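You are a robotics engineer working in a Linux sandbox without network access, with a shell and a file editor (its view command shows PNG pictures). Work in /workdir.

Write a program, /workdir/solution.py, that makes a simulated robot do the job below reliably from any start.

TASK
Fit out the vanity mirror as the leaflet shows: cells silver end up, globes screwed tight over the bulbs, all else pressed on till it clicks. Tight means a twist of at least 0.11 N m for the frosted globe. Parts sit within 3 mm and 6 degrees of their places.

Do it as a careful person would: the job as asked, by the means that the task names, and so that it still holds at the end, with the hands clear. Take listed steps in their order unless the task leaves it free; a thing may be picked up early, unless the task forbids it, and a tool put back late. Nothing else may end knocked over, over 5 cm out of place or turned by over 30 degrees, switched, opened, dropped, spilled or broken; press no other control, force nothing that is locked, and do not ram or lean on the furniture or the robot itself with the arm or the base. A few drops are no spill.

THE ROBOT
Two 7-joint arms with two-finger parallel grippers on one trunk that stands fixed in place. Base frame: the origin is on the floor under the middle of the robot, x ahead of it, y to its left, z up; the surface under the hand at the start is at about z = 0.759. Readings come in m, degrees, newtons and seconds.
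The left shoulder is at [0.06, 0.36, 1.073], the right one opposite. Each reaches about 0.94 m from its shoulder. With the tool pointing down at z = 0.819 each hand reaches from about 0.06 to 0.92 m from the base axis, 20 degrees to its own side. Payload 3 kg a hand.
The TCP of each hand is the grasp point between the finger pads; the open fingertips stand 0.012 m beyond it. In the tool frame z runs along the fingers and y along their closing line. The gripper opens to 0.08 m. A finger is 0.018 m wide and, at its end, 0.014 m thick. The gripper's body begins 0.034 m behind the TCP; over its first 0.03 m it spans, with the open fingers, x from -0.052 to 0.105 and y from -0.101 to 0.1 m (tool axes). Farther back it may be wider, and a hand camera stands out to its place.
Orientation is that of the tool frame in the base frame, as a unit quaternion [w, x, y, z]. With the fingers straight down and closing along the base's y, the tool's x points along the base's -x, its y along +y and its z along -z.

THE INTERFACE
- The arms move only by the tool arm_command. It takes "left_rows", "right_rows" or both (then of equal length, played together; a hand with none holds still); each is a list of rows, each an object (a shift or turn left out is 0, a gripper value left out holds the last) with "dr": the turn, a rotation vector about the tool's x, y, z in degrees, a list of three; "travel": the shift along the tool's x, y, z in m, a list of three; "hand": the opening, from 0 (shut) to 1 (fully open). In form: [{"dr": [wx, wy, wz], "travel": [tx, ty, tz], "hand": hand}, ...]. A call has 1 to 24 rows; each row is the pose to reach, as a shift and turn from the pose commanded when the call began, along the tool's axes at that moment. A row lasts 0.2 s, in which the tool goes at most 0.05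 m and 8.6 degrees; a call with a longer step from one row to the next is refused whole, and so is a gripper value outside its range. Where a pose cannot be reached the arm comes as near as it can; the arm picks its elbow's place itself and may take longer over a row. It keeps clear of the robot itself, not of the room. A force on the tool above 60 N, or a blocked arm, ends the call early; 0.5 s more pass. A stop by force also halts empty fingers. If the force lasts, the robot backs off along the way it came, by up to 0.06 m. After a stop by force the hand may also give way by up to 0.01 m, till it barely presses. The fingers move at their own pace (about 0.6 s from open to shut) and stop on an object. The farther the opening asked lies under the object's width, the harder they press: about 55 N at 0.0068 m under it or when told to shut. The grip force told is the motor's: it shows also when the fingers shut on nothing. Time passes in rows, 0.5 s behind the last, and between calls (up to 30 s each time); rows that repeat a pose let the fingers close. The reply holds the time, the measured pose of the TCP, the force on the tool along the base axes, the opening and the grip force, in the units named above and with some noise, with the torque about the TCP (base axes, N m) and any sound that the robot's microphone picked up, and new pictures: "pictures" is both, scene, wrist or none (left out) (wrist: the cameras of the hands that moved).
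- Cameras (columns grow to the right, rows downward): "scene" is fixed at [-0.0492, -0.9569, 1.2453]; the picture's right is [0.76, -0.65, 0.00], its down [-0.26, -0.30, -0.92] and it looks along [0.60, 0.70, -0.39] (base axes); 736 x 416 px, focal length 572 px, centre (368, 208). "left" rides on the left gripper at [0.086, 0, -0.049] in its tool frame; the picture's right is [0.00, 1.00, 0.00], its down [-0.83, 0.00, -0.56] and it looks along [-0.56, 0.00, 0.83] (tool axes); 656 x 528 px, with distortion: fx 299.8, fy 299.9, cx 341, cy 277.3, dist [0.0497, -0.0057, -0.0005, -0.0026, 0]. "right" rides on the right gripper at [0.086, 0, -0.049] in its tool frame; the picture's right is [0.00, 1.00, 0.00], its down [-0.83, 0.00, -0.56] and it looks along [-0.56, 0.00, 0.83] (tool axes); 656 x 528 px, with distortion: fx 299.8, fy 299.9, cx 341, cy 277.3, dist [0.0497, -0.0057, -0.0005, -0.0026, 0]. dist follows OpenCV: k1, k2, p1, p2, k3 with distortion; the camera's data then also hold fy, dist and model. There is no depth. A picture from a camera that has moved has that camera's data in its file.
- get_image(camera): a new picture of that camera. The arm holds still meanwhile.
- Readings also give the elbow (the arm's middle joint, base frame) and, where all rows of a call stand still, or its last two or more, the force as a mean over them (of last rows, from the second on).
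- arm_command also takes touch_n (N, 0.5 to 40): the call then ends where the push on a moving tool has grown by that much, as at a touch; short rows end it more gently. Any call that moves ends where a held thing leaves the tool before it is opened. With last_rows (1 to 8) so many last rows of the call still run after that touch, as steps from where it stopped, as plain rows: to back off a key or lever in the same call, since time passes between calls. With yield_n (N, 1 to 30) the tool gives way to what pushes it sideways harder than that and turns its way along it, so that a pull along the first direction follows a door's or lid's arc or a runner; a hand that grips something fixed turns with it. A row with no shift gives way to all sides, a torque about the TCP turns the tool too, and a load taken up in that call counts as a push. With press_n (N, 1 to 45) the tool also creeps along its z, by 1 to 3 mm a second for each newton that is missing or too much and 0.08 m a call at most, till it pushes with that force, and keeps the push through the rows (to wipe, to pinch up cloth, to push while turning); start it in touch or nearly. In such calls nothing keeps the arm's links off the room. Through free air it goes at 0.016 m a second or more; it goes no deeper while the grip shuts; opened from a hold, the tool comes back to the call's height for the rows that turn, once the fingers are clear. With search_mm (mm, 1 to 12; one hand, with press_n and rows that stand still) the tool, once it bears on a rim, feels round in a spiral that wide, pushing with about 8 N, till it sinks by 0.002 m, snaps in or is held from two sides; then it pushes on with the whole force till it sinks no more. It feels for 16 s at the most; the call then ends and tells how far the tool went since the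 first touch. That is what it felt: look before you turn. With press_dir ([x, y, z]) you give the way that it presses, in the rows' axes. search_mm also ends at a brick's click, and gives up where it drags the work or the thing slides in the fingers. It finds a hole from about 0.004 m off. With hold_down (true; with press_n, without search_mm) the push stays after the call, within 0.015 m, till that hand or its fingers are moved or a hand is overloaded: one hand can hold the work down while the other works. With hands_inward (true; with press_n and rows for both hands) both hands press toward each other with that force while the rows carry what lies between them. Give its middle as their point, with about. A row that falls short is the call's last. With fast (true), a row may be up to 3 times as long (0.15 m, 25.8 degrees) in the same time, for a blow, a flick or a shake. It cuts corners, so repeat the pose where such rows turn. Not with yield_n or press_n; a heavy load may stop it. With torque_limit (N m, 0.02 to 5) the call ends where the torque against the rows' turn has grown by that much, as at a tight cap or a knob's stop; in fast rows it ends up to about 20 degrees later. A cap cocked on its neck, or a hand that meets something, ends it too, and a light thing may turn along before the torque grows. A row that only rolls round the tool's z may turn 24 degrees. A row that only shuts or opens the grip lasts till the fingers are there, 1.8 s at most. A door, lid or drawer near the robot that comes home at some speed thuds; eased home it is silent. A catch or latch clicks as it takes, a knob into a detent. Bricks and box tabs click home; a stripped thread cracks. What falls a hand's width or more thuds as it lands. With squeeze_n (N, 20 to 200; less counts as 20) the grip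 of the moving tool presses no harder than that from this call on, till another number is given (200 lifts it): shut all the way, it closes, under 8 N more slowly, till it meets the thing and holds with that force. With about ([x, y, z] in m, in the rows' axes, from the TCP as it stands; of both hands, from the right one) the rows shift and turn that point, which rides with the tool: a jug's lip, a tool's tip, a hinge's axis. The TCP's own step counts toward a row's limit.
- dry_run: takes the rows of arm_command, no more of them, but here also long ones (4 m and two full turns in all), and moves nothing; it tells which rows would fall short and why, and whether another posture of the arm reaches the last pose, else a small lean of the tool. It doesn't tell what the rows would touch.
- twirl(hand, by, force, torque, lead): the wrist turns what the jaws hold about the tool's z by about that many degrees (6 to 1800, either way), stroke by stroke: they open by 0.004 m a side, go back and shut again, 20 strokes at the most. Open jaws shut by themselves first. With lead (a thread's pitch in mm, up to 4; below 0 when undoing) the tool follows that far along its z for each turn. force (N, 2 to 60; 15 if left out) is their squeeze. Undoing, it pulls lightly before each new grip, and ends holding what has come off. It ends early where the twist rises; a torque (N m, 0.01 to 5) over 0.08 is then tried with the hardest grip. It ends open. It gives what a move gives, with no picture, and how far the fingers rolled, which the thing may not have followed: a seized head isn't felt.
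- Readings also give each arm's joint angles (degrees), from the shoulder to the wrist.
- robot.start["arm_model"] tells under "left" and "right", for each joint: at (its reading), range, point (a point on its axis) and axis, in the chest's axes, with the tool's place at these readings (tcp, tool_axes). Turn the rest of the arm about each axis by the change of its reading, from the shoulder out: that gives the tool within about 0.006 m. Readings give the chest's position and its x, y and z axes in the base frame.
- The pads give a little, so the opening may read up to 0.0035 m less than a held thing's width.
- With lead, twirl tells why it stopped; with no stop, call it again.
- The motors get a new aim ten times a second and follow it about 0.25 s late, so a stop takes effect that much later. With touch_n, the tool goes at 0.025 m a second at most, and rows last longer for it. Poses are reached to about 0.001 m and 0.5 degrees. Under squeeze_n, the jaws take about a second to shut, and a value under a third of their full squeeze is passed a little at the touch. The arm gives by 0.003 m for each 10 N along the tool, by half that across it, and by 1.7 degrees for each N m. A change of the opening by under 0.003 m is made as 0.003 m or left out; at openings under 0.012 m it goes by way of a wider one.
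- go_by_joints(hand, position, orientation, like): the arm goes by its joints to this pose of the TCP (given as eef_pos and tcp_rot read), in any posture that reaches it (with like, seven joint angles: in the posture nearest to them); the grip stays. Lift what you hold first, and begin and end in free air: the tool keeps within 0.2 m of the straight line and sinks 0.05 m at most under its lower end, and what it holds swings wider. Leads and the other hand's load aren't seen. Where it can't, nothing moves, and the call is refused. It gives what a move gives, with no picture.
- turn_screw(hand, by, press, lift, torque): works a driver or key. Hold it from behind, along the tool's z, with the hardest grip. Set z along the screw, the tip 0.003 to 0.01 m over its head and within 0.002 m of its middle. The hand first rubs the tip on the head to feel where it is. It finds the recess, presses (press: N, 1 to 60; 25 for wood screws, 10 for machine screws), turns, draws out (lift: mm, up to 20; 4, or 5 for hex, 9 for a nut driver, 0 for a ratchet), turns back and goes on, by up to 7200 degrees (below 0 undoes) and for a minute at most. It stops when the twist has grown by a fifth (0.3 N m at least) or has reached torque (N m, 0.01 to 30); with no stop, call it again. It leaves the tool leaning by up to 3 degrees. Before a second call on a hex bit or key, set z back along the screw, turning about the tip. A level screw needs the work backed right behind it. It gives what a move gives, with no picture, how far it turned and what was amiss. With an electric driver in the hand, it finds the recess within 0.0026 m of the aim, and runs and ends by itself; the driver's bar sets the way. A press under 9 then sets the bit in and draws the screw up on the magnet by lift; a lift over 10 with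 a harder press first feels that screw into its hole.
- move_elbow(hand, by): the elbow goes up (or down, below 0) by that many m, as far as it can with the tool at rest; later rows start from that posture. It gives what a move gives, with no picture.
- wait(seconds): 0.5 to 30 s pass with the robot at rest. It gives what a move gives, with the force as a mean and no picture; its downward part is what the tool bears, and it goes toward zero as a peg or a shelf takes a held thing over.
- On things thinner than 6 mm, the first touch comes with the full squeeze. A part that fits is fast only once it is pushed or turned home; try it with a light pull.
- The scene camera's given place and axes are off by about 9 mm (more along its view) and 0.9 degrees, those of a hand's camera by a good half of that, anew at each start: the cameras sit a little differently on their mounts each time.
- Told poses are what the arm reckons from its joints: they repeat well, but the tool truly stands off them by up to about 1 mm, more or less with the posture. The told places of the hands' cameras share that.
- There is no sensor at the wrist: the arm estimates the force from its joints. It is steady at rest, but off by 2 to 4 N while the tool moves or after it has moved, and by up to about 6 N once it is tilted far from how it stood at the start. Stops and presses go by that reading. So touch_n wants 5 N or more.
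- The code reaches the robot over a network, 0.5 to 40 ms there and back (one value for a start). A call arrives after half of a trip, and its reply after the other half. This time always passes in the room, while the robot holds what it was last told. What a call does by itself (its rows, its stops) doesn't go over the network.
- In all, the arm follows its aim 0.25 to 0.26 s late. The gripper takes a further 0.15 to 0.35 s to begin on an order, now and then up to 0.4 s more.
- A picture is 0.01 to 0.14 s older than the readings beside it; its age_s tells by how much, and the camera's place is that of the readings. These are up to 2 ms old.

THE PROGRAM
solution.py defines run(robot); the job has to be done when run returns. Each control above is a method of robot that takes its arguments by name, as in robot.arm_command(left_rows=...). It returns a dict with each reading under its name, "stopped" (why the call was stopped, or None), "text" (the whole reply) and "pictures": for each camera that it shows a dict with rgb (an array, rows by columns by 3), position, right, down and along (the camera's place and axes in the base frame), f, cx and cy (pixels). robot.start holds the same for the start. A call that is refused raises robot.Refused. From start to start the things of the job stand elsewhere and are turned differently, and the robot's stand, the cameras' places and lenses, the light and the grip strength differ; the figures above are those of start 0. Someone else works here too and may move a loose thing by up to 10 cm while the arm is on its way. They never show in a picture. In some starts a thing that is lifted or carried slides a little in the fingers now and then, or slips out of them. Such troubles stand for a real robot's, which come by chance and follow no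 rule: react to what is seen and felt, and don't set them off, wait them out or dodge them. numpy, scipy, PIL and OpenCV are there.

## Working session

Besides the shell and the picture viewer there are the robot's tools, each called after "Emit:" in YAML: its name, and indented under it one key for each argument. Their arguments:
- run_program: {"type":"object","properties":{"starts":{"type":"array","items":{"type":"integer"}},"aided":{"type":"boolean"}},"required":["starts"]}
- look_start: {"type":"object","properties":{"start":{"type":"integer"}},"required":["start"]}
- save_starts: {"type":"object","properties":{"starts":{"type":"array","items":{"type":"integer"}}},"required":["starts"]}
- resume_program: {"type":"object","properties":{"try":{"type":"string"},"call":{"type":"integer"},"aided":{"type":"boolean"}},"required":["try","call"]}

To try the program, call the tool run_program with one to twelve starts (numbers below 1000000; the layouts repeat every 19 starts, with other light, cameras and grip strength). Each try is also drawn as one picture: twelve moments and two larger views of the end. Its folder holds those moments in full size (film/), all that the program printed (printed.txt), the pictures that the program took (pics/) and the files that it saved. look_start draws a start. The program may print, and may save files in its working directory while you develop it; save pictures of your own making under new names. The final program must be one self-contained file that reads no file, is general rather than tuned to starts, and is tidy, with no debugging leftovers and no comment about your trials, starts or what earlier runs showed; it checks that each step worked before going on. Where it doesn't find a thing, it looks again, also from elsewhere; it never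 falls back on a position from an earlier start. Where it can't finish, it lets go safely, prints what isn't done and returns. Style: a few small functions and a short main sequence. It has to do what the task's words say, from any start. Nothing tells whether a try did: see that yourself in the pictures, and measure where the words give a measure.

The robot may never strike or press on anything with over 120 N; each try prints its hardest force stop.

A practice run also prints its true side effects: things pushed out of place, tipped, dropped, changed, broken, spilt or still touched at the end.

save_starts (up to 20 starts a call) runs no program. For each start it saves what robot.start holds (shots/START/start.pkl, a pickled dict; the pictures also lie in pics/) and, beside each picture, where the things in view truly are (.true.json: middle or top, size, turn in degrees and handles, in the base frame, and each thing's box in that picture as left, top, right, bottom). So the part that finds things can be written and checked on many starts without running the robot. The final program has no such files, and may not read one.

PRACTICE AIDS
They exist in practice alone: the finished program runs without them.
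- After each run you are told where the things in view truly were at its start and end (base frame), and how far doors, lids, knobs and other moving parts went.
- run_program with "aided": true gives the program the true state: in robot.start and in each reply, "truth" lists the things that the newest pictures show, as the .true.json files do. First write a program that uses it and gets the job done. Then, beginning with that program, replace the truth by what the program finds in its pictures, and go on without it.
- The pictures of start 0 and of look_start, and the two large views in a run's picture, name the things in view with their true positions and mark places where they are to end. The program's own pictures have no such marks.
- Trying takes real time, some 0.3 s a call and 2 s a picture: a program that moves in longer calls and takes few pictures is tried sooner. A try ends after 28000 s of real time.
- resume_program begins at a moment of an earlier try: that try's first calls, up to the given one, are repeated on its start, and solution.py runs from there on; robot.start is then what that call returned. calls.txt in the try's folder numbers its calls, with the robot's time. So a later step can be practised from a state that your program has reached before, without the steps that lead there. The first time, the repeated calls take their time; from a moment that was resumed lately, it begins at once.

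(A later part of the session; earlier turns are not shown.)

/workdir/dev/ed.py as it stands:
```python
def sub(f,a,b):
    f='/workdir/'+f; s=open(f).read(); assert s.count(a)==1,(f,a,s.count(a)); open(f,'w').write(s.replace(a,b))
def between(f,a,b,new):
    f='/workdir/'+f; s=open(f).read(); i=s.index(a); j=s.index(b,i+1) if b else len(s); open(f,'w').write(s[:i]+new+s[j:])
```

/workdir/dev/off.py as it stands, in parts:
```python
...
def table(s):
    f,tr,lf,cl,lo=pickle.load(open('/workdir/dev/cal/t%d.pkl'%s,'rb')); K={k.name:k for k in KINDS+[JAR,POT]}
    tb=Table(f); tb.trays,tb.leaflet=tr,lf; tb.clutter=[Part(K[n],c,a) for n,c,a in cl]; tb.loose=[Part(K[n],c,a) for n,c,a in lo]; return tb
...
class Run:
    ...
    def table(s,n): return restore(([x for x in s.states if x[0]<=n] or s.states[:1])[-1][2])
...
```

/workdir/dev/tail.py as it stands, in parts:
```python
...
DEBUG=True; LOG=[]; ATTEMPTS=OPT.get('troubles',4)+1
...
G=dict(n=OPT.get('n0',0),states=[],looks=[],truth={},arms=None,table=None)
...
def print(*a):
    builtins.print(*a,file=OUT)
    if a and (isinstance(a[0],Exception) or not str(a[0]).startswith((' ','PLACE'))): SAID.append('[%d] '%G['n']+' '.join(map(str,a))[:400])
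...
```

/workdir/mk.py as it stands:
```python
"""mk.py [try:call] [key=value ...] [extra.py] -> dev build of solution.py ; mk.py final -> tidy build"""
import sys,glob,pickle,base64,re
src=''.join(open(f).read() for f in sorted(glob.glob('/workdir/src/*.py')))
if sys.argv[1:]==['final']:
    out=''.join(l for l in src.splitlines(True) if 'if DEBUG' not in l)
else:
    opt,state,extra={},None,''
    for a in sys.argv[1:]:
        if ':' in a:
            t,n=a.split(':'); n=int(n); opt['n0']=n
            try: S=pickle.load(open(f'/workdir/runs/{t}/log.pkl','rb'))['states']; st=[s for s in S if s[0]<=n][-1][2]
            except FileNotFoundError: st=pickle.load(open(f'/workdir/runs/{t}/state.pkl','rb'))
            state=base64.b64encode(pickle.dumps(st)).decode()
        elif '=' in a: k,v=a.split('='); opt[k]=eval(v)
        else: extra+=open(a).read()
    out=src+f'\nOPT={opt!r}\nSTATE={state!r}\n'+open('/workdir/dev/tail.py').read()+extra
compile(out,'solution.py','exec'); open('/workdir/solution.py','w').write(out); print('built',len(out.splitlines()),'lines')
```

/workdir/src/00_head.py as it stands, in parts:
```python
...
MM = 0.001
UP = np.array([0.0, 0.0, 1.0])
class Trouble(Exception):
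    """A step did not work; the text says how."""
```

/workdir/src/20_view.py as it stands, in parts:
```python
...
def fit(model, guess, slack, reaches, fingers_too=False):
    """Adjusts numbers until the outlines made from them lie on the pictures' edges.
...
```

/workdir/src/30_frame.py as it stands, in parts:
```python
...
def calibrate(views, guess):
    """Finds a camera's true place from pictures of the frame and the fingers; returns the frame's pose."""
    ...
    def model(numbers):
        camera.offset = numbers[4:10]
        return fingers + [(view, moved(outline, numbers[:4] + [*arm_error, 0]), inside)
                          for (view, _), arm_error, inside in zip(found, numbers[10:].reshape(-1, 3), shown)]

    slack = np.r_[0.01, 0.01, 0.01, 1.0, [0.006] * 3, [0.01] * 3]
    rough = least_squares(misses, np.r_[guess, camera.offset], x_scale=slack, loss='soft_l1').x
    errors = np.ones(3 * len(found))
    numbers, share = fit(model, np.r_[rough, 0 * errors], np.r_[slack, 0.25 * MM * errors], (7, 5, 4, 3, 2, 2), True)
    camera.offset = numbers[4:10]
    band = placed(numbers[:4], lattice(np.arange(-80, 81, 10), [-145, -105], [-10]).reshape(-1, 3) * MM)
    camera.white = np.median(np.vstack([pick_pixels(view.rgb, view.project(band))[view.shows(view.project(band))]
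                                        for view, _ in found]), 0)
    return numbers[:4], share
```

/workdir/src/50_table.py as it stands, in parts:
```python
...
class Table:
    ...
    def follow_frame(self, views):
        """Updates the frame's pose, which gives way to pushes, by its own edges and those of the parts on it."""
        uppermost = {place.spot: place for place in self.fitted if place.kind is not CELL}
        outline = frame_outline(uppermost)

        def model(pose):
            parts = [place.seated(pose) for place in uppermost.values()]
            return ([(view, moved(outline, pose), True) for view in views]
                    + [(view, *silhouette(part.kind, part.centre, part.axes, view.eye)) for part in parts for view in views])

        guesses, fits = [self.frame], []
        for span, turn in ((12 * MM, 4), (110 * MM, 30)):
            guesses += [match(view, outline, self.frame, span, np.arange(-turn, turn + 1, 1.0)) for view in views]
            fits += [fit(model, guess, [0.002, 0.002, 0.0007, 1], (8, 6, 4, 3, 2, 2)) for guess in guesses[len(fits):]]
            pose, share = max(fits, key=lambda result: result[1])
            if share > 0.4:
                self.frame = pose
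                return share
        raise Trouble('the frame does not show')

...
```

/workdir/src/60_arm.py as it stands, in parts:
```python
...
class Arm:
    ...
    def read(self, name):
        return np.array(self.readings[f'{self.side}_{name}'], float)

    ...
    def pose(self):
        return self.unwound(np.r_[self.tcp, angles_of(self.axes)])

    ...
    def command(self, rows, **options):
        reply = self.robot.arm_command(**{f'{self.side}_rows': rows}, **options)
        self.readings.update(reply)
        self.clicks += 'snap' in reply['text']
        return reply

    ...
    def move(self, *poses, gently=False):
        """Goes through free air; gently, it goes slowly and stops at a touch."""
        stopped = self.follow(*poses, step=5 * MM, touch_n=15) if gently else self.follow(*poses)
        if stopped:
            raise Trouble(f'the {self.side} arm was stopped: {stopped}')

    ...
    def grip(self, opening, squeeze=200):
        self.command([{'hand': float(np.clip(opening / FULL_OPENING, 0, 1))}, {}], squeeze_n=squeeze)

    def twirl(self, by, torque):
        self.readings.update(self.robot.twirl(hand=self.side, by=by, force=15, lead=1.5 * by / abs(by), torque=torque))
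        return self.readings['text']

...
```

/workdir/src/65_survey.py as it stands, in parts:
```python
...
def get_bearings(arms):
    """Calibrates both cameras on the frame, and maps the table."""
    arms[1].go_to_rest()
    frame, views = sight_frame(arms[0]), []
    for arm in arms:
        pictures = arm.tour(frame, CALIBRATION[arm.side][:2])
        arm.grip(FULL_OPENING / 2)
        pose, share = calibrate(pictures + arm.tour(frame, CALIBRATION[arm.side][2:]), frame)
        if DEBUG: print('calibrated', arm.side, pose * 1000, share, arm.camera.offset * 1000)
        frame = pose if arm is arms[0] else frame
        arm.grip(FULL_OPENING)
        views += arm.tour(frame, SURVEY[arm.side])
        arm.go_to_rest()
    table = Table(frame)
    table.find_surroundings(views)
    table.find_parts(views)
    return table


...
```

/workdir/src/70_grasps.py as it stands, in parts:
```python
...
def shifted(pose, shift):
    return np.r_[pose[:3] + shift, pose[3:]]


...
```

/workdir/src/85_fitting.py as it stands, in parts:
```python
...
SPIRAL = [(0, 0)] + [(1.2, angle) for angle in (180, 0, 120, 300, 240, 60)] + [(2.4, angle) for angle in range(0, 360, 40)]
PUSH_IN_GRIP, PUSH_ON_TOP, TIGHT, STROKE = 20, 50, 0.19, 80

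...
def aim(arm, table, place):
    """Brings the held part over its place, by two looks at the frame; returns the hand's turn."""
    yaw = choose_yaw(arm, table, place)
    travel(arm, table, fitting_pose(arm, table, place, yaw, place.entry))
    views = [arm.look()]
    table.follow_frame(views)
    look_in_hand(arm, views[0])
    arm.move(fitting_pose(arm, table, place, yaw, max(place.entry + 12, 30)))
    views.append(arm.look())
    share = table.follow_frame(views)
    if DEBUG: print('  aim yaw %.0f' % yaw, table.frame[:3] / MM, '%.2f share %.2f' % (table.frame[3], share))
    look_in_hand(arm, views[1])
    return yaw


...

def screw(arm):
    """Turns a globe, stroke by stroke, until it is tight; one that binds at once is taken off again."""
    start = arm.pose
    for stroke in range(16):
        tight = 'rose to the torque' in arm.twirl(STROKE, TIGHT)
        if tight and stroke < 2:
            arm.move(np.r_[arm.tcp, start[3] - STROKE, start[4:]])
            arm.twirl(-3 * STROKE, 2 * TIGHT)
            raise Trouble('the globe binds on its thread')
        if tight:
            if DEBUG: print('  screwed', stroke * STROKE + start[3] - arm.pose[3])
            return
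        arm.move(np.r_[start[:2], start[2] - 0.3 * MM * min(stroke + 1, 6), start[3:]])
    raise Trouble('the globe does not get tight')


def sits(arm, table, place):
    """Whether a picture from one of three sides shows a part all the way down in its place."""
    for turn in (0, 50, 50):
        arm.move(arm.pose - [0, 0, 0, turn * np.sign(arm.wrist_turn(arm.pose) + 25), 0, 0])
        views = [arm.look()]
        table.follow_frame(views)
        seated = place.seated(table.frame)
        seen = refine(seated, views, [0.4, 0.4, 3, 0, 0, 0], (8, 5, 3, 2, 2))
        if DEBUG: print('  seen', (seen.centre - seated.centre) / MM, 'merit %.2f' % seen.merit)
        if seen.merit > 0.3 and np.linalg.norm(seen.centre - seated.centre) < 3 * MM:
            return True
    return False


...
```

```bash
cd /workdir && python - <<'E'
exec(open('/workdir/dev/ed.py').read())
sub('src/85_fitting.py',"PUSH_IN_GRIP, PUSH_ON_TOP, TIGHT, STROKE = 20, 50, 0.19, 80","PUSH_IN_GRIP, PUSH_ON_TOP = 20, 50\nSNUG, TIGHT, STROKE = 0.08, 0.2, 80")
between('src/85_fitting.py',"def screw(arm):","def sits(",'''def tighten(arm):
    """Turns on slowly with the hardest grip, pressing so that the frame stays put; returns whether that got tight."""
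    arm.grip(0)
    for _ in range(2):
        stopped = arm.command([{'dr': [0, 0, angle]} for angle in range(24)], torque_limit=TIGHT, press_n=15)['stopped']
        if stopped:
            break
    if DEBUG: print('  tighten', arm.pose[3], arm.read('contact_force'), stopped)
    arm.grip((arm.hold.grasp[6] + 8) * MM)
    return 'torque' in (stopped or '')


def screw(arm):
    """Turns a globe, stroke by stroke, until it is tight; one that binds at once is taken off again."""
    start = arm.pose
    for stroke in range(16):
        snug = 'rose to the torque' in arm.twirl(STROKE, SNUG)
        arm.move(shifted(start, -0.3 * MM * min(stroke + 1, 6) * UP))
        if DEBUG and snug: print('  snug', stroke, arm.readings.get('fingers rolled'), start[3])
        if snug and tighten(arm):
            if stroke > 1:
                return
            arm.move(np.r_[arm.tcp, start[3] - STROKE, start[4:]])
            arm.twirl(-3 * STROKE, 2 * TIGHT)
            raise Trouble('the globe binds on its thread')
    raise Trouble('the globe does not get tight')


''')
E
cat > dev/x22.py <<'E'
_screw=screw
def screw(arm):
    if len(G['table'].fitted)==13:
        start=arm.pose
        for i in range(8):
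            print('  free', tighten(arm)); arm.move(shifted(start,-0.2*MM*i*UP))
        arm.twirl(40,SNUG); arm.move(shifted(start,-1.5*MM*UP))
        for stroke in range(8):
            snug = 'rose to the torque' in arm.twirl(STROKE, SNUG); arm.move(shifted(start,-1.8*MM*UP))
            if snug and tighten(arm): return
    else: _screw(arm)
E
python mk.py 027_start53:773 dev/x22.py
```

```text
built 1626 lines
```

Emit:
resume_program:
  try: "027_start53"
  call: 773

```text
start 53: the program ran to its end; ended at 2387 s after 517 calls; force stops 0; side effects: none; picture: runs/031_start53/film.png
truly, at the start (base frame, m): vanity mirror frame middle [0.601, 0.11, 0.781], turned -91.0 degrees; battery cell middle [0.659, 0.47, 0.791], turned -91.0 degrees; battery cell middle [0.658, 0.41, 0.791], turned -91.0 degrees; small bulb middle [0.669, 0.509, 0.773], turned -156.0 degrees; small bulb middle [0.654, -0.083, 0.773], turned -23.0 degrees; small bulb middle [0.71, 0.425, 0.768], turned -117.0 degrees; small bulb middle [0.562, -0.226, 0.773], turned 108.0 degrees; small bulb middle [0.674, 0.286, 0.768], turned 75.0 degrees; small bulb middle [0.563, -0.291, 0.773], turned 17.0 degrees; frosted globe middle [0.498, 0.505, 0.781], turned -1.0 degrees; frosted globe middle [0.626, -0.11, 0.786], turned -96.0 degrees; frosted globe middle [0.596, 0.42, 0.786], turned -91.0 degrees; frosted globe middle [0.618, -0.19, 0.786], turned -96.0 degrees; frosted globe middle [0.595, 0.34, 0.786], turned -91.0 degrees; frosted globe middle [0.61, -0.269, 0.786], turned -96.0 degrees; battery cover middle [0.657, 0.34, 0.778], turned -91.0 degrees
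truly, at the end (base frame, m): vanity mirror frame middle [0.602, 0.112, 0.781], turned -91.0 degrees; small bulb middle [0.532, 0.077, 0.8], turned -19.0 degrees; frosted globe middle [0.498, 0.505, 0.781], turned -1.0 degrees; frosted globe middle [0.636, -0.114, 0.786], turned -110.0 degrees; frosted globe middle [0.672, 0.152, 0.806], turned 70.0 degrees; frosted globe middle [0.673, 0.23, 0.806], turned 125.0 degrees; frosted globe middle [0.67, 0.074, 0.808], turned -177.0 degrees; frosted globe middle [0.61, -0.269, 0.786], turned -96.0 degrees; battery cover middle [0.599, -0.02, 0.807], turned -91.0 degrees; dimmer knob middle [0.6, 0.033, 0.793], turned 151.0 degrees; magnifying mirror middle [0.603, 0.192, 0.792], turned 177.0 degrees; vanity mirror leaflet middle [0.593, -0.555, 0.894], turned -91.0 degrees
truly, parts that move: brush washer button slides from 0 (shut) to 4 (open) mm: -0 at the start, -0 to -0 on the way, -0 at the end
[883] the left arm was stopped: it fell short | [985] the globe does not go into its place | [1085] the globe does not go into its place | [1133] slid globe | [1135] slid globe | [1183] the globe does not go into its place | [1232] slid globe | [1282] the globe does not go into its place | [1290] a globe could not be fitted | [1290] END fitted 13 calls 1290 looks 66
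```

```bash
cd /workdir; head -70 runs/031_start53/log.txt | cut -c1-220; sed -n '845,890p' runs/031_start53/calls.txt | cut -c1-200
```

```text
  LOOSE [('glo', 0.93, 22, -340), ('glo', 0.92, 29, -260), ('glo', 0.88, 16, -420), ('glo', 0.88, -9, 189), ('glo', 0.86, -9, 269), ('glo', 0.86, -108, 352)]
PLACE 11 globe (69, 78) t 1377.8
 move left globe upright [  22.4 -340.2   -8.9] worth 8.5 fit
    [773] mark
  pick left globe shift [-0.5  0.8  0.7] turn 0.0 merit 0.85 grasp [270.    0.    0.   37.8  12.    5.5] lift 11.6
   short 0.4
  in hand [-0.5  0.2  1. ] [ 0.1 -0. ] merit 0.94
  aim yaw -50 [601.8 150.6 794.6] -0.78 share 0.62
  in hand [-0.1 -0.1  0.5] [0.3 0. ] merit 0.82
  lowered 0 0 to -4.1
  snug 6 42.0 -50.31081807411084
    [810] ['stopped in row 11 (left hand): the torque grew by the amount asked; the commanded pose is now the measured one']
  tighten -58.56560823988086 [0.9 0.2 1.6] stopped in row 11 (left hand): the torque grew by the amount asked; the commanded pose is now the measured one
  foot -6.1 [0.9 1.3 1.3]
  seen [-0.   0.1 -0.5] merit 0.84
PLACE 12 globe (69, 0) t 1520.1
 move left globe upright [-11.9 267.6  -9.2] worth 8.5 fit
    [814] mark
  pick left globe shift [-0.3  0.1  0.5] turn 0.0 merit 0.86 grasp [320.    0.    0.   37.8  12.    5.5] lift 11.1
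   short 0.7
  in hand [ 0.4 -0.2 -0.1] [-0.1  0.1] merit 0.86
  aim yaw -60 [601.5 152.3 794.8] -1.30 share 0.60
  in hand [ 0.2 -0.1  0. ] [-0.5 -0. ] merit 0.82
  lowered 0 0 to -5.0
  snug 6 42.0 -60.257250216040745
    [847] ['stopped in row 16 (left hand): the torque grew by the amount asked; the commanded pose is now the measured one']
  tighten -73.16691736959538 [ 0.5 -0.4  1.1] stopped in row 16 (left hand): the torque grew by the amount asked; the commanded pose is now the measured one
  foot -7.4 [-0.1 -0.5  0.6]
  seen [-0.1  0.2 -0.6] merit 0.90
PLACE 13 globe (69, -78) t 1643.1
 move left globe upright [-10.4 186.8  -8.8] worth 8.5 fit
    [851] mark
  pick left globe shift [-0.3  0.4  0.5] turn 0.0 merit 0.87 grasp [310.    0.    0.   37.8  12.    5.5] lift 11.2
   short 0.9
  in hand [ 0.4  0.2 -0.4] [ 0.6 -0.2] merit 0.89
  aim yaw 20 [602.2 153.1 794.6] -1.16 share 0.65
  in hand [ 0.4  0.2 -0.1] [ 0.3 -0.2] merit 0.83
  lowered 0 0 to -4.5
    [871] ['stopped in row 23 (left hand): the torque grew by the amount asked; the commanded pose is now the measured one']
  tighten -23.315855432355207 [ 1.4 -0.1 -0.6] stopped in row 23 (left hand): the torque grew by the amount asked; the commanded pose is now the measured one
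  free True
    [876] ['stopped in row 14 (left hand): the torque grew by the amount asked; the commanded pose is now the measured one']
  tighten -14.704936684381579 [ 1.7  0.7 -0.8] stopped in row 14 (left hand): the torque grew by the amount asked; the commanded pose is now the measured one
  free True
  tighten -26.349957754823947 [-5.3  1.6 15.2] None
  free False
the left arm was stopped: it fell short
PLACE 13 globe (69, -78) t 1745.6
  LOOSE [('glo', 0.96, 29, -264), ('glo', 0.89, 16, -422), ('glo', 0.79, -112, 350), ('glo', 0.42, 135, -132)]
 move left globe upright [  29.4 -263.8   -8.8] worth 8.5 fit
    [922] mark
  pick left globe shift [-0.6  0.5  0.4] turn 0.0 merit 0.85 grasp [280.    0.    0.   37.8  12.    5.5] lift 11.4
   short 0.3
  in hand [ 0.5 -0.3 -0.4] [0.3 0.1] merit 0.86
  aim yaw 20 [602.9 152.5 794.4] -1.07 share 0.61
  in hand [-0.1 -0.2 -0.2] [-0.2  0. ] merit 0.76
  lowered 0 0 to 30.0
  lowered 1.2 180 to 29.7
  lowered 1.2 0 to 30.6
  lowered 1.2 120 to 29.8
  lowered 1.2 300 to 31.0
  lowered 1.2 240 to 30.3
  lowered 1.2 60 to 29.9
  lowered 2.4 0 to 30.8
  lowered 2.4 40 to 30.0
  lowered 2.4 80 to 30.2
  lowered 2.4 120 to 30.9
  lowered 2.4 160 to 31.3
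  lowered 2.4 200 to 31.8
  lowered 2.4 240 to 31.6
845 1633.4 s arm_command
846 1634.7 s arm_command
847 1639.6 s arm_command
848 1640.7 s arm_command
849 1642.0 s arm_command
850 1643.1 s arm_command
851 1643.1 s get_image
852 1644.8 s arm_command
853 1646.5 s arm_command
854 1646.5 s get_image
855 1649.5 s arm_command
856 1649.5 s get_image
857 1650.9 s arm_command
858 1656.2 s arm_command
859 1658.0 s arm_command
860 1659.0 s arm_command
861 1660.1 s arm_command
862 1662.6 s arm_command
863 1663.5 s arm_command
864 1663.6 s get_image
865 1665.0 s arm_command
866 1665.0 s get_image
867 1667.3 s arm_command
868 1672.5 s arm_command
869 1673.5 s arm_command
870 1678.8 s arm_command
871 1684.6 s arm_command
872 1685.9 s arm_command
873 1687.8 s arm_command
874 1689.7 s arm_command
875 1695.0 s arm_command
876 1699.8 s arm_command
877 1700.9 s arm_command
878 1702.6 s arm_command
879 1704.4 s arm_command
880 1710.5 s arm_command
881 1715.9 s arm_command
882 1717.6 s arm_command
883 1719.5 s arm_command
884 1721.6 s arm_command
885 1724.0 s arm_command
886 1727.3 s arm_command
887 1729.2 s arm_command
888 1733.1 s arm_command
889 1736.7 s arm_command
890 1737.6 s arm_command
```

```bash
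cd /workdir && grep -v "in hand\|short\|mark\|pick" runs/028_start53/log.txt | cut -c1-420 | head -70; echo ======; grep -v "in hand\|short\|mark\|pick" runs/029_start51/log.txt | cut -c1-520 | head -70; echo =====; grep "screwed\|aim yaw" runs/027_start53/log.txt | tail -13
```

```text
  LOOSE [('glo', 0.92, 49, -261), ('glo', 0.88, 44, -421), ('glo', 0.88, -14, 186), ('glo', 0.86, -19, 266), ('glo', 0.86, -123, 343)]
PLACE 12 globe (69, 0) t 1513.6
 move left globe upright [-18.8 265.8  -9.4] worth 8.5 fit
  aim yaw -60 [595.8 153.4 794.8] -3.96 share 0.60
  lowered 0 0 to -4.5
  tw 0 80.3 dz -0.5 dt 6.8 ['fingers rolled: 80.0', 'strokes: 2']
  tw 1 79.9 dz -0.8 dt 9.7 ['fingers rolled: 80.0', 'strokes: 2']
  tw 2 80.3 dz -0.8 dt 8.0 ['fingers rolled: 80.0', 'strokes: 2']
  tw 3 79.8 dz -1.0 dt 8.3 ['fingers rolled: 80.0', 'strokes: 2']
  tw 4 79.8 dz -2.1 dt 9.2 ['fingers rolled: 80.0', 'strokes: 2']
  tw 5 80.2 dz -1.8 dt 8.0 ['fingers rolled: 80.0', 'strokes: 2']
  tw 6 2.9 dz -2.2 dt 16.5 ['fingers rolled: 42.0', 'strokes: 2', 'stopped: the twist at the wrist rose to the torque asked for']
   open 0.1 [664.3 149.6 813.1] [ 1.1  0.4 -1.2] [-50.   0. -40.] 0.0562
   shut 0.2 [664.3 149.6 813. ] [ 0.2  0.1 -0.9] [ -30.  -90. -100.] 0.0363
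   down 0.1 [664.3 149.6 813.1] [-3.   1.4  7.4] [ 10. -20. -60.] 0.0363
   turn 1.2 [664.3 149.6 813.1] [-3.   0.5  8.3] [130.  50.  40.] 0.0363
   turn 2.6 [664.3 149.6 813.1] [-3.8  0.6  8.7] [ 10. -40.  30.] 0.0363
   turn 4.1 [664.3 149.6 813.1] [-3.3 -0.5  5.7] [ 40.  20. 130.] 0.0363
   turn 5.7 [664.3 149.6 813.1] [-3.3 -0.2  7.8] [30. 60. 80.] 0.0363
   turn 7.2 [664.3 149.6 813.1] [-3.9 -0.4  7.3] [ 20. -30.   0.] 0.0359
   turn 8.6 [664.4 149.5 813.1] [-2.8  0.2  7.5] [ 70. -60.  60.] 0.0359
   turn 10.2 [664.4 149.4 813.1] [-2.   2.   9.7] [-90. 120. 120.] 0.0359
   turn 11.9 [664.4 149.4 813.1] [-2.3  0.6  8.7] [ 20.  40. 160.] 0.0359
   turn 13.2 [664.4 149.4 813.1] [-3.2  0.3  8.3] [ 30.  40. 130.] 0.0359
   turn 14.7 [664.5 149.3 813.1] [-3.1 -0.3  9.2] [160.  60. 120.] 0.0359
   turn 16.2 [664.5 149.3 813.1] [-3.2 -0.1  8.9] [ 80. -20.  50.] 0.0359
   turn 17.5 [664.5 149.2 813.1] [-2.8  1.2  8.1] [ -80. -120.  160.] 0.0359
   turn 18.7 [664.6 148.9 813.1] [-1.  -2.6  6.9] [ 40. -20. 380.] 0.0359
   t: 1642.6
left_eef_pos: [0.6646, 0.1489, 0.8131]
left_tcp_rot: [0.0, 0.633, 0.774, 0.001]
left_contact_force: [-1.0, -2.6, 6.9]
left_wrist_torque: [0.04, -0.02, 0.38]
left_grip_width: 0.0359
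left_finger_force: 41.6
left_joint angles: [2.4, 38.5, 17.7, 105.7, -17.9, 38.5, -47.9]
left_elbow: [0.3168, 0.3243, 1.2723]
right_eef_pos: [0.2997, -0.4202, 1.1205]
right_tcp_rot: [0.0, -0.001, 1.0, -0.003]
right_contact_force: [1.6, 0.5, 0.7]
right_wrist_torque: [-0.04, 0.15, -0.13]
right_grip_width: 0.0296
right_finger_force: 0.1
right_joint angles: [-13.4, -60.0, -0.3, 158.5, -0.5, 81.5, -13.6]
right_elbow: [-0.1659, -0.306, 1.302]
left joints allow a turn about the tool's z of: [180.0, -210.0]
chest position: [-0.0003, -0.0004, 1.073]
chest axes: [[1.0, 0.0, 0.0002], [0.0, 1.0, 0.0001], [-0.0002, -0.0001, 1.0]]
head pan, tilt: [10.8, 47.5]
   wait 19.0 [664.6 148.9 813.1] [-0.9 -2.9  7. ] [120. -90. 250.] 0.0355
   up 18.5 [664.6 148.9 813.1] [ 1.7 -3.7  1.1] [ 130.  -90. -150.] 0.0355
   open 18.5 [664.6 149.5 812.9] [ 0.7 -1.5 -0.4] [ 140.  -10. -120.] 0.0496
  foot -6.0 [ 0.  -0.9  0.1]
  seen [ 0.   0.3 -0.5] merit 0.84
END fitted 13 calls 865 looks 5
======
  LOOSE [('glo', 0.88, 5, -340), ('glo', 0.86, 3, -420), ('glo', 0.81, 27, 269), ('glo', 0.79, 24, 189), ('glo', 0.76, 31, 349), ('glo', 1.0, -4, -284)]
PLACE 11 globe (69, 78) t 1419.9
 move left globe upright [   2.9 -420.2   -9.2] worth 8.5 fit
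  aim yaw -40 [594.  226.3 789.8] 2.57 share 0.67
  lowered 0 0 to -4.5
    2.1:-40 4.6:70 7.4:10 9.8:0 12.4:140 14.7:40 [-0.7  0.9  1.4]
    17.5:-20 20.0:-30 22.3:-50 24.7:-40 27.4:-110 29.6:90 32.3:110 34.8:90 37.3:100 39.8:-60 42.6:-40 45.0:10 47.4:40 49.6:-100 52.4:-60 55.1:10 57.4:10 59.5:60 61.9:20 64.7:-20 67.4:-110 69.8:90 72.1:150 74.9:130 77.0:430 [-2.9  1.  15.6]
  foot -5.9 [0.2 0.8 0.1]
  seen [ 0.2 -0.1 -0.7] merit 0.82
PLACE 12 globe (69, 0) t 1644.6
 move left globe upright [ 24.5 190.   -8.8] worth 8.5 fit
  aim yaw -60 [593.7 226.  789.8] 2.71 share 0.63
  lowered 0 0 to -4.8
  tw 0.19 6 19.8 dz -1.6 dt 15.8 ['fingers rolled: 42.0', 'strokes: 2', 'stopped: the twist at the wrist rose to the torque asked for'] 522.0
    49.0:40 48.0:90 47.0:20 46.0:-70 45.0:10 44.0:-10 [-0.7 -0.5  2.7]
    43.2:-80 42.2:-140 41.3:-250 40.4:-180 39.1:-210 38.4:-290 37.1:-260 36.3:-150 35.3:-90 34.3:-120 32.9:-110 32.1:-90 31.3:-90 30.2:-60 28.9:-80 28.1:-50 27.1:-140 26.3:-150 25.1:-190 24.1:-150 23.2:-230 22.1:-150 21.1:-130 20.1:-130 19.1:-30 17.9:-70 16.9:-120 15.9:-110 14.9:-150 14.0:-180 [-7.7 -0.3 15.1]
  foot -6.6 [-0.9 -1.4 -1.5]
  seen [ 0.1  0.2 -0.8] merit 0.94
PLACE 13 globe (69, -78) t 1883.0
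 move left globe upright [ 28.7 269.6  -8.6] worth 8.5 fit
  aim yaw 10 [593.7 226.1 789.6] 2.76 share 0.70
  lowered 0 0 to -4.9
  tw 0.19 6 29.6 dz -1.9 dt 17.2 ['fingers rolled: 53.0', 'strokes: 2', 'stopped: the twist at the wrist rose to the torque asked for'] 533.0
    1.0:110 2.1:30 2.9:-10 4.0:0 4.8:-50 5.9:20 [-1.4  0.2  1.2]
    6.3:290 6.9:500 [-8.1  1.7 15.6]
  foot -6.8 [-0.4 -0.1  1.1]
  seen [-0.2  0.  -0.3] merit 0.86
END fitted 14 calls 1048 looks 15
=====
  aim yaw -30 [601.6 150.7 795.1] -0.68 share 0.54
  aim yaw -50 [602.  150.6 794.6] -0.80 share 0.60
  screwed 557.8909666634997
  aim yaw -60 [595.9 153.4 794.8] -4.01 share 0.61
  screwed 555.6949982846479
  aim yaw 10 [598.2 165.9 794.6] -14.86 share 0.66
  screwed 498.81598183428514
  aim yaw -30 [599.2 165.9 794.8] -15.42 share 0.56
  screwed 498.87308625795526
  aim yaw -20 [598.4 165.4 794.9] -15.81 share 0.56
  screwed 565.0128122196412
  aim yaw -0 [588.6 143.4 794.5] -35.34 share 0.61
  screwed 559.07991740756
```

```bash
cd /workdir && python - <<'E'
exec(open('/workdir/dev/ed.py').read())
sub('src/85_fitting.py',"SNUG, TIGHT, STROKE = 0.08, 0.2, 80","TIGHT, FIRM, STROKE = 0.13, 0.21, 80")
between('src/85_fitting.py',"def tighten(arm):","def sits(",'''def firm_up(arm):
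    """Turns on to the thread's end with the hardest grip, pressing down so that the frame does not turn along."""
    for _ in range(2):
        arm.grip(0)
        if not arm.command([{'dr': [0, 0, angle]} for angle in range(18)], torque_limit=FIRM, press_n=15)['stopped']:
            arm.command([{}] * 10, press_n=1)
        if DEBUG: print('  firm', arm.pose[3], arm.tcp / MM, arm.read('contact_force'))
        arm.grip((arm.hold.grasp[6] + 8) * MM)


def screw(arm):
    """Turns a globe, stroke by stroke, until it is tight; one that binds at once is taken off again."""
    start = arm.pose
    for stroke in range(16):
        tight = 'rose to the torque' in arm.twirl(STROKE, TIGHT)
        if tight and stroke < 2:
            arm.move(np.r_[arm.tcp, start[3] - STROKE, start[4:]])
            arm.twirl(-3 * STROKE, 3 * TIGHT)
            raise Trouble('the globe binds on its thread')
        if DEBUG and tight: print('  screwed', stroke, arm.readings.get('fingers rolled'), start[3], arm.pose[3])
        arm.move(shifted(start, -0.3 * MM * min(stroke + 1, 6) * UP))
        if tight:
            return firm_up(arm)
    raise Trouble('the globe does not get tight')


''')
E
cat > dev/x22.py <<'E'
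_screw=screw
def screw(arm):
    if len(G['table'].fitted)==13:
        start=arm.pose
        for i in range(2):
            firm_up(arm); print('  open',arm.tcp/MM); arm.move(start)
    _screw(arm)
E
python mk.py 027_start53:773 troubles=1 dev/x22.py
```

```text
built 1620 lines
```

Emit:
resume_program:
  try: "027_start53"
  call: 773

```text
start 53: the program ran to its end; ended at 2244 s after 282 calls; force stops 0; side effects: none; picture: runs/032_start53/film.png
truly, at the start (base frame, m): vanity mirror frame middle [0.601, 0.11, 0.781], turned -91.0 degrees; battery cell middle [0.659, 0.47, 0.791], turned -91.0 degrees; battery cell middle [0.658, 0.41, 0.791], turned -91.0 degrees; small bulb middle [0.669, 0.509, 0.773], turned -156.0 degrees; small bulb middle [0.654, -0.083, 0.773], turned -23.0 degrees; small bulb middle [0.71, 0.425, 0.768], turned -117.0 degrees; small bulb middle [0.562, -0.226, 0.773], turned 108.0 degrees; small bulb middle [0.674, 0.286, 0.768], turned 75.0 degrees; small bulb middle [0.563, -0.291, 0.773], turned 17.0 degrees; frosted globe middle [0.498, 0.505, 0.781], turned -1.0 degrees; frosted globe middle [0.626, -0.11, 0.786], turned -96.0 degrees; frosted globe middle [0.596, 0.42, 0.786], turned -91.0 degrees; frosted globe middle [0.618, -0.19, 0.786], turned -96.0 degrees; frosted globe middle [0.595, 0.34, 0.786], turned -91.0 degrees; frosted globe middle [0.61, -0.269, 0.786], turned -96.0 degrees; battery cover middle [0.657, 0.34, 0.778], turned -91.0 degrees
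truly, at the end (base frame, m): vanity mirror frame middle [0.549, 0.112, 0.781], turned -125.0 degrees; frosted globe middle [0.516, 0.185, 0.806], turned 148.0 degrees; frosted globe middle [0.585, 0.042, 0.806], turned 61.0 degrees; frosted globe middle [0.629, 0.106, 0.806], turned 33.0 degrees; frosted globe middle [0.674, 0.17, 0.806], turned 94.0 degrees; frosted globe middle [0.561, 0.249, 0.806], turned 109.0 degrees; frosted globe middle [0.472, 0.121, 0.806], turned 131.0 degrees; battery cover middle [0.473, 0.003, 0.807], turned -124.0 degrees; dimmer knob middle [0.504, 0.047, 0.793], turned 118.0 degrees; magnifying mirror middle [0.595, 0.177, 0.792], turned 144.0 degrees; vanity mirror leaflet middle [0.593, -0.555, 0.894], turned -91.0 degrees
truly, parts that move: brush washer button slides from 0 (shut) to 4 (open) mm: -0 at the start, -0 to -0 on the way, -0 at the end; pencil drawer slides from 0 (shut) to 343 (open) mm: 64.7 at the start, 64.7 to 64.7 on the way, 64.7 at the end; hair clip drawer slides from 0 (shut) to 343 (open) mm: 0 at the start, 0 to 0 on the way, 0 at the end; brush washer disc turns from 0 (shut) to 360 (open) degrees: 0 at the start, 0 to 0 on the way, 0 at the end; compact drawer slides from 0 (shut) to 343 (open) mm: 0 at the start, 0 to 0 on the way, 0 at the end
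[1055] END fitted 17 calls 1055 looks 32
```

```bash
cd /workdir && grep -v "in hand\|short\|mark\|pick" runs/032_start53/log.txt | cut -c1-150
```

```text
  LOOSE [('glo', 0.93, 22, -340), ('glo', 0.92, 29, -260), ('glo', 0.88, 16, -420), ('glo', 0.88, -9, 189), ('glo', 0.86, -9, 269), ('glo', 0.86, -108
PLACE 11 globe (69, 78) t 1377.8
 move left globe upright [  22.4 -340.2   -8.9] worth 8.5 fit
  aim yaw -50 [601.8 150.6 794.6] -0.82 share 0.62
  lowered 0 0 to -4.0
  screwed 6 67.0 -50.05451364830167 -121.33436951994159
    [811] ['stopped in row 7 (left hand): the torque grew by the amount asked; the commanded pose is now the measured one']
  firm -54.25759905408272 [673.7 227.3 812.8] [ 1.6  0.  -0.3]
    [814] ['stopped in row 4 (left hand): the torque grew by the amount asked; the commanded pose is now the measured one']
  firm -54.92487668940705 [673.8 227.2 812.7] [-0.6 -0.8  0.5]
  foot -6.0 [-1.3 -0.3  1.4]
  seen [-0.6  0.  -2.6] merit 0.54
PLACE 12 globe (69, 0) t 1524.5
 move left globe upright [-55.7 247.5  -8.7] worth 8.5 fit
  aim yaw -70 [588.9 166.9 794.8] -13.38 share 0.62
  lowered 0 0 to -4.8
  screwed 6 42.0 -70.04943307402172 -88.86516707925232
    [851] ['stopped in row 6 (left hand): the torque grew by the amount asked; the commanded pose is now the measured one']
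  firm -72.50070782776376 [656.  151.6 812.2] [-0.4  0.1  1.4]
    [854] ['stopped in row 3 (left hand): the torque grew by the amount asked; the commanded pose is now the measured one']
  firm -72.50017509626917 [656.  151.6 812.2] [-0.1 -1.   1.2]
  foot -6.4 [ 0.7 -1.7  0.2]
  seen [ 0.   0.2 -0.4] merit 0.84
PLACE 13 globe (69, -78) t 1650.9
 move left globe upright [ 100.1 -260.9   -8.8] worth 8.5 fit
  aim yaw -80 [588.9 167.1 794.9] -13.28 share 0.62
  lowered 0 0 to -4.6
  firm -96.64734143603916 [638.5  75.4 814.1] [1.6 0.1 0.1]
  firm -113.9234831906522 [638.6  75.4 814. ] [ 0.3 -0.5  0.8]
  open [638.6  75.3 814. ]
  firm -96.809234367654 [638.3  75.9 813.6] [ 0.4 -0.5  0.3]
  firm -113.92336654880285 [638.6  75.9 813.5] [ 1.8 -0.3  1.1]
  open [638.7  75.9 813.6]
  screwed 5 60.0 -80.34479034014745 -158.79603810658645
    [906] ['stopped in row 7 (left hand): the torque grew by the amount asked; the commanded pose is now the measured one']
  firm -83.67631113580421 [637.3  75.4 812.3] [ 2.2 -0.5 -0.4]
    [909] ['stopped in row 4 (left hand): the torque grew by the amount asked; the commanded pose is now the measured one']
  firm -84.00003047733321 [637.3  75.2 812.4] [1.8 0.3 0. ]
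  foot -6.6 [1.  0.9 0.3]
  seen [ 0.1  0.1 -0.5] merit 0.76
PLACE 14 globe (-69, 78) t 1808.5
 move left globe upright [-37.  169.8  -8.8] worth 8.5 fit
  aim yaw -20 [590.1 166.5 794.8] -14.28 share 0.53
  lowered 0 0 to -4.6
  screwed 6 61.0 -19.923052717774972 -88.54128878502341
    [945] ['stopped in row 5 (left hand): the torque grew by the amount asked; the commanded pose is now the measured one']
  firm -21.42880074693106 [542.5 258.7 812. ] [ 1.3 -1.1  0.3]
    [948] ['stopped in row 4 (left hand): the torque grew by the amount asked; the commanded pose is now the measured one']
  firm -22.258524656961626 [542.5 258.7 812. ] [ 1.1 -0.9 -0.6]
  foot -6.8 [ 0.3  0.  -0.8]
  seen [-0.1  0.4  0.1] merit 0.84
PLACE 15 globe (-69, 0) t 1936.5
 move left globe upright [-205.3  287.5  -13.6] worth 8.5 fit
  aim yaw -20 [574.9 160.1 794.9] -22.88 share 0.55
  lowered 0 0 to -4.5
  screwed 6 61.0 -20.035888568866127 -88.37898809845261
    [985] ['stopped in row 4 (left hand): the torque grew by the amount asked; the commanded pose is now the measured one']
  firm -20.14848798905561 [511.9 187.  812.4] [ 0.1 -0.5  1. ]
    [988] ['stopped in row 4 (left hand): the torque grew by the amount asked; the commanded pose is now the measured one']
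  firm -20.97767685655697 [511.9 186.9 812.3] [ 1.2 -0.1 -0.1]
  foot -6.7 [ 0.1  1.7 -0.5]
  seen [-0.1  0.2  0.1] merit 0.88
PLACE 16 globe (-69, -78) t 2063.2
 move left globe upright [ 253.6 -338.    -8.6] worth 4.8 carry
 move left globe upright [ 217.8 -274.1   -8.3] worth 8.5 fit
  aim yaw 0 [570.7 151.  794.4] -31.40 share 0.61
  lowered 0 0 to -4.5
  screwed 6 42.0 -0.1148203587971608 -18.754599732911657
    [1045] ['stopped in row 6 (left hand): the torque grew by the amount asked; the commanded pose is now the measured one']
  firm -2.520617767350302 [471.4 120.9 812.1] [ 0.4 -1.4 -1.7]
    [1048] ['stopped in row 4 (left hand): the torque grew by the amount asked; the commanded pose is now the measured one']
  firm -2.8638721245965257 [471.4 120.9 812. ] [ 1.7 -1.1 -1.3]
  foot -6.4 [ 1.  -1.4 -0.2]
  seen [-0.3 -0.   0.3] merit 0.80
END fitted 17 calls 1055 looks 32
```

```bash
cd /workdir && python - <<'E'
exec(open('/workdir/dev/ed.py').read())
sub('src/85_fitting.py',"TIGHT, FIRM, STROKE = 0.13, 0.21, 80","SNUG, TIGHT, STROKE = 0.08, 0.23, 80")
between('src/85_fitting.py',"def firm_up(arm):","def sits(",'''def tighten(arm):
    """Turns on with the hardest grip, pressing so that the frame stays put, till a second try gains nothing."""
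    for attempt in range(5):
        arm.grip(0)
        before = arm.pose[3]
        stopped = arm.command([{'dr': [0, 0, angle]} for angle in range(18)], torque_limit=TIGHT, press_n=15)['stopped']
        if not stopped:
            arm.command([{}] * 10, press_n=1)
        if DEBUG: print('  firm %.1f' % (before - arm.pose[3]))
        arm.grip((arm.hold.grasp[6] + 8) * MM)
        if attempt and stopped and before - arm.pose[3] < 3:
            return True
    return False


def screw(arm):
    """Turns a globe, stroke by stroke, until it is tight; one that binds at once is taken off again."""
    start = arm.pose
    for stroke in range(16):
        snug = 'rose to the torque' in arm.twirl(STROKE, SNUG)
        if DEBUG and snug: print('  screwed', stroke, arm.readings.get('fingers rolled'), '%.1f' % (start[3] - arm.pose[3]))
        back = shifted(start, -0.3 * MM * min(stroke + 1, 6) * UP)
        if snug and stroke < 2:
            arm.move(back - [0, 0, 0, STROKE, 0, 0])
            arm.twirl(-3 * STROKE, 2 * TIGHT)
            raise Trouble('the globe binds on its thread')
        arm.move(back)
        if snug and tighten(arm):
            return
        arm.move(back)
    raise Trouble('the globe does not get tight')


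''')
E
python mk.py 027_start53:773 troubles=1
```

```text
built 1620 lines
```

Emit:
resume_program:
  try: "027_start53"
  call: 773

```text
start 53: the program ran to its end; ended at 2210 s after 265 calls; force stops 0; side effects: none; picture: runs/033_start53/film.png
truly, at the start (base frame, m): vanity mirror frame middle [0.601, 0.11, 0.781], turned -91.0 degrees; battery cell middle [0.659, 0.47, 0.791], turned -91.0 degrees; battery cell middle [0.658, 0.41, 0.791], turned -91.0 degrees; small bulb middle [0.669, 0.509, 0.773], turned -156.0 degrees; small bulb middle [0.654, -0.083, 0.773], turned -23.0 degrees; small bulb middle [0.71, 0.425, 0.768], turned -117.0 degrees; small bulb middle [0.562, -0.226, 0.773], turned 108.0 degrees; small bulb middle [0.674, 0.286, 0.768], turned 75.0 degrees; small bulb middle [0.563, -0.291, 0.773], turned 17.0 degrees; frosted globe middle [0.498, 0.505, 0.781], turned -1.0 degrees; frosted globe middle [0.626, -0.11, 0.786], turned -96.0 degrees; frosted globe middle [0.596, 0.42, 0.786], turned -91.0 degrees; frosted globe middle [0.618, -0.19, 0.786], turned -96.0 degrees; frosted globe middle [0.595, 0.34, 0.786], turned -91.0 degrees; frosted globe middle [0.61, -0.269, 0.786], turned -96.0 degrees; battery cover middle [0.657, 0.34, 0.778], turned -91.0 degrees
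truly, at the end (base frame, m): vanity mirror frame middle [0.599, 0.112, 0.781], turned -94.0 degrees; frosted globe middle [0.533, 0.158, 0.806], turned 169.0 degrees; frosted globe middle [0.538, 0.236, 0.806], turned 138.0 degrees; frosted globe middle [0.671, 0.148, 0.806], turned 68.0 degrees; frosted globe middle [0.676, 0.226, 0.806], turned 122.0 degrees; frosted globe middle [0.665, 0.07, 0.806], turned 160.0 degrees; frosted globe middle [0.527, 0.08, 0.806], turned 144.0 degrees; battery cover middle [0.589, -0.02, 0.807], turned -94.0 degrees; dimmer knob middle [0.593, 0.033, 0.793], turned 149.0 degrees; magnifying mirror middle [0.605, 0.192, 0.792], turned 175.0 degrees; vanity mirror leaflet middle [0.593, -0.555, 0.894], turned -91.0 degrees
truly, parts that move: brush washer button slides from 0 (shut) to 4 (open) mm: -0 at the start, -0 to -0 on the way, -0 at the end; pencil drawer slides from 0 (shut) to 343 (open) mm: 64.7 at the start, 64.7 to 64.7 on the way, 64.7 at the end; hair clip drawer slides from 0 (shut) to 343 (open) mm: 0 at the start, 0 to 0 on the way, 0 at the end; brush washer disc turns from 0 (shut) to 360 (open) degrees: 0 at the start, 0 to 0 on the way, 0 at the end; compact drawer slides from 0 (shut) to 343 (open) mm: 0 at the start, 0 to 0 on the way, 0 at the end
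[1038] END fitted 17 calls 1038 looks 32
```

```bash
cd /workdir && grep -v "in hand\|short\|mark\|pick\|stopped in\|move\|lowered" runs/033_start53/log.txt | cut -c1-150
```

```text
  LOOSE [('glo', 0.93, 22, -340), ('glo', 0.92, 29, -260), ('glo', 0.88, 16, -420), ('glo', 0.88, -9, 189), ('glo', 0.86, -9, 269), ('glo', 0.86, -108
PLACE 11 globe (69, 78) t 1377.8
  aim yaw -50 [601.8 150.6 794.7] -0.82 share 0.64
  screwed 6 42.0 12.1
  firm 7.4
  firm 1.2
  foot -6.6 [-0.3  0.2  0.3]
  seen [-0.1  0.2 -0.5] merit 0.86
PLACE 12 globe (69, 0) t 1523.5
  aim yaw -60 [600.1 152.8 794.8] -2.45 share 0.59
  screwed 6 42.0 10.0
  firm 10.6
  firm 0.4
  foot -6.7 [ 1.   0.1 -1.7]
  seen [ 0.1  0.3 -0.5] merit 0.86
PLACE 13 globe (69, -78) t 1649.3
  aim yaw 20 [599.9 153.5 794.5] -2.29 share 0.68
  screwed 6 42.0 6.5
  firm 10.5
  firm 0.0
  foot -6.4 [1.1 1.3 0.7]
  seen [-0.2  0.  -0.2] merit 0.88
PLACE 14 globe (-69, 78) t 1776.7
  aim yaw -20 [602.2 154.2 794.9] -3.16 share 0.54
  screwed 6 42.0 12.7
  firm 5.6
  firm 0.2
  foot -6.5 [ 0.9  0.5 -1.3]
  seen [ 0.   0.3 -0.3] merit 0.84
PLACE 15 globe (-69, 0) t 1903.0
  aim yaw -10 [601.8 154.1 795. ] -3.28 share 0.58
  screwed 6 42.0 9.9
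  firm 9.0
  firm 0.1
  foot -6.5 [ 0.3 -1.1 -1.1]
  seen [-0.   0.3 -0.1] merit 0.84
PLACE 16 globe (-69, -78) t 2028.2
  aim yaw 10 [601.1 153.7 794.7] -3.24 share 0.60
  screwed 6 48.0 19.7
  firm 0.8
  firm 0.2
  foot -6.1 [ 0.7 -1.6 -0.1]
  seen [-0.2  0.1  0.1] merit 0.88
END fitted 17 calls 1038 looks 32
```

```bash
cd /workdir && python - <<'E'
exec(open('/workdir/dev/ed.py').read())
sub('src/85_fitting.py',"""    share = table.follow_frame(views)
    if DEBUG: print('  aim yaw %.0f' % yaw, table.frame[:3] / MM, '%.2f share %.2f' % (table.frame[3], share))""","""    table.follow_frame(views)
    if DEBUG: print('  aim yaw %.0f' % yaw, table.frame[:3] / MM, '%.2f' % table.frame[3])""")
sub('src/50_table.py',"""                self.frame = pose
                return share""","""                self.frame = pose
                return""")
sub('src/30_frame.py',"""    numbers, share = fit(model, np.r_[rough, 0 * errors], np.r_[slack, 0.25 * MM * errors], (7, 5, 4, 3, 2, 2), True)
""","""    numbers, share = fit(model, np.r_[rough, 0 * errors], np.r_[slack, 0.25 * MM * errors], (7, 5, 4, 3, 2, 2), True)
    if DEBUG: print('  calibration share %.2f' % share, len(found))
""")
sub('src/30_frame.py',"    return numbers[:4], share\n","    return numbers[:4]\n")
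sub('src/65_survey.py',"pose, share = calibrate(","pose = calibrate(")
sub('src/65_survey.py',"print('calibrated', arm.side, pose * 1000, share, arm","print('  calibrated', arm.side, pose * 1000, arm")
E
grep -h "calibrated" runs/02[3-7]*/log.txt | cut -c1-120 | head -50; python -m pyflakes --version; python -m pylint --version; python -m flake8 --version
```

```text
calibrated left [   496.7    104.8    795.4 -13271.1] 0.8216630196936543 [ 0.4 -2.2  1.1 -1.4 -2.3  4.3]
calibrated right [   497.1    105.     795.4 -13544.2] 0.8223259152907394 [ 0.1 -3.3  7.8 -1.4  5.1  2.9]
calibrated left [566.4 326.6 799.7 800.4] 0.8493449781659389 [ 0.   1.5 -7.6  5.  -2.5 -4.2]
calibrated right [566.8 327.1 800.5 760.7] 0.84 [ 0.3  1.8 -2.1  4.3  0.6  6.7]
calibrated left [  615.2   246.1   791.9 -4867.5] 0.8004373974849645 [-2.3  1.1  0.1  3.8 -3.  -6.8]
calibrated right [  615.5   246.    791.6 -4984. ] 0.8510938602681722 [-0.5  1.3 -1.5 -5.4  1.6 -2.2]
calibrated left [  539.5    98.8   802.  -6249.3] 0.8657736468015309 [ -0.7  -4.  -12.    3.4  -9.4  -0. ]
calibrated right [  539.7    99.    801.5 -6233.1] 0.8281471004243282 [-1.7  3.7  1.4 -1.4  4.5 -0.2]
calibrated left [ 593.8  226.4  789.6 2682.1] 0.8504774897680764 [ -2.7   1.3 -15.1   7.5  -3.7  -1.7]
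calibrated right [ 594.3  226.2  790.  2686.7] 0.8070050035739814 [-1.2  2.   0.   2.8 -1.6 11.3]
calibrated left [  641.2   213.8   802.3 -1832.7] 0.8465738465738466 [-0.4 -3.2 -8.7  4.4 -6.6  7.7]
calibrated right [  641.8   214.2   802.3 -1987.6] 0.7758070237672934 [ 6.5 -1.3  6.1 -0.4  2.4 -0.8]
calibrated left [ 601.3  151.2  794.8 -535.1] 0.8370755750273823 [ 0.6 -2.1 -8.  -4.7  0.3 17.3]
calibrated right [ 601.7  151.2  795.  -606.1] 0.7900105522335561 [ 4.5  4.7  0.9  2.1 -2.  -4.5]
calibrated left [531.1 315.7 801.  367.3] 0.8510928961748634 [ -3.8   0.1 -19.8  -7.5   1.1  -7.8]
calibrated right [529.9 315.7 797.3 836.9] 0.7429388630675724 [ -4.2  -2.4  10.5  -3.5   4.1 -10. ]
python3.13: No module named pyflakes
python3.13: No module named pylint
python3.13: No module named flake8
```

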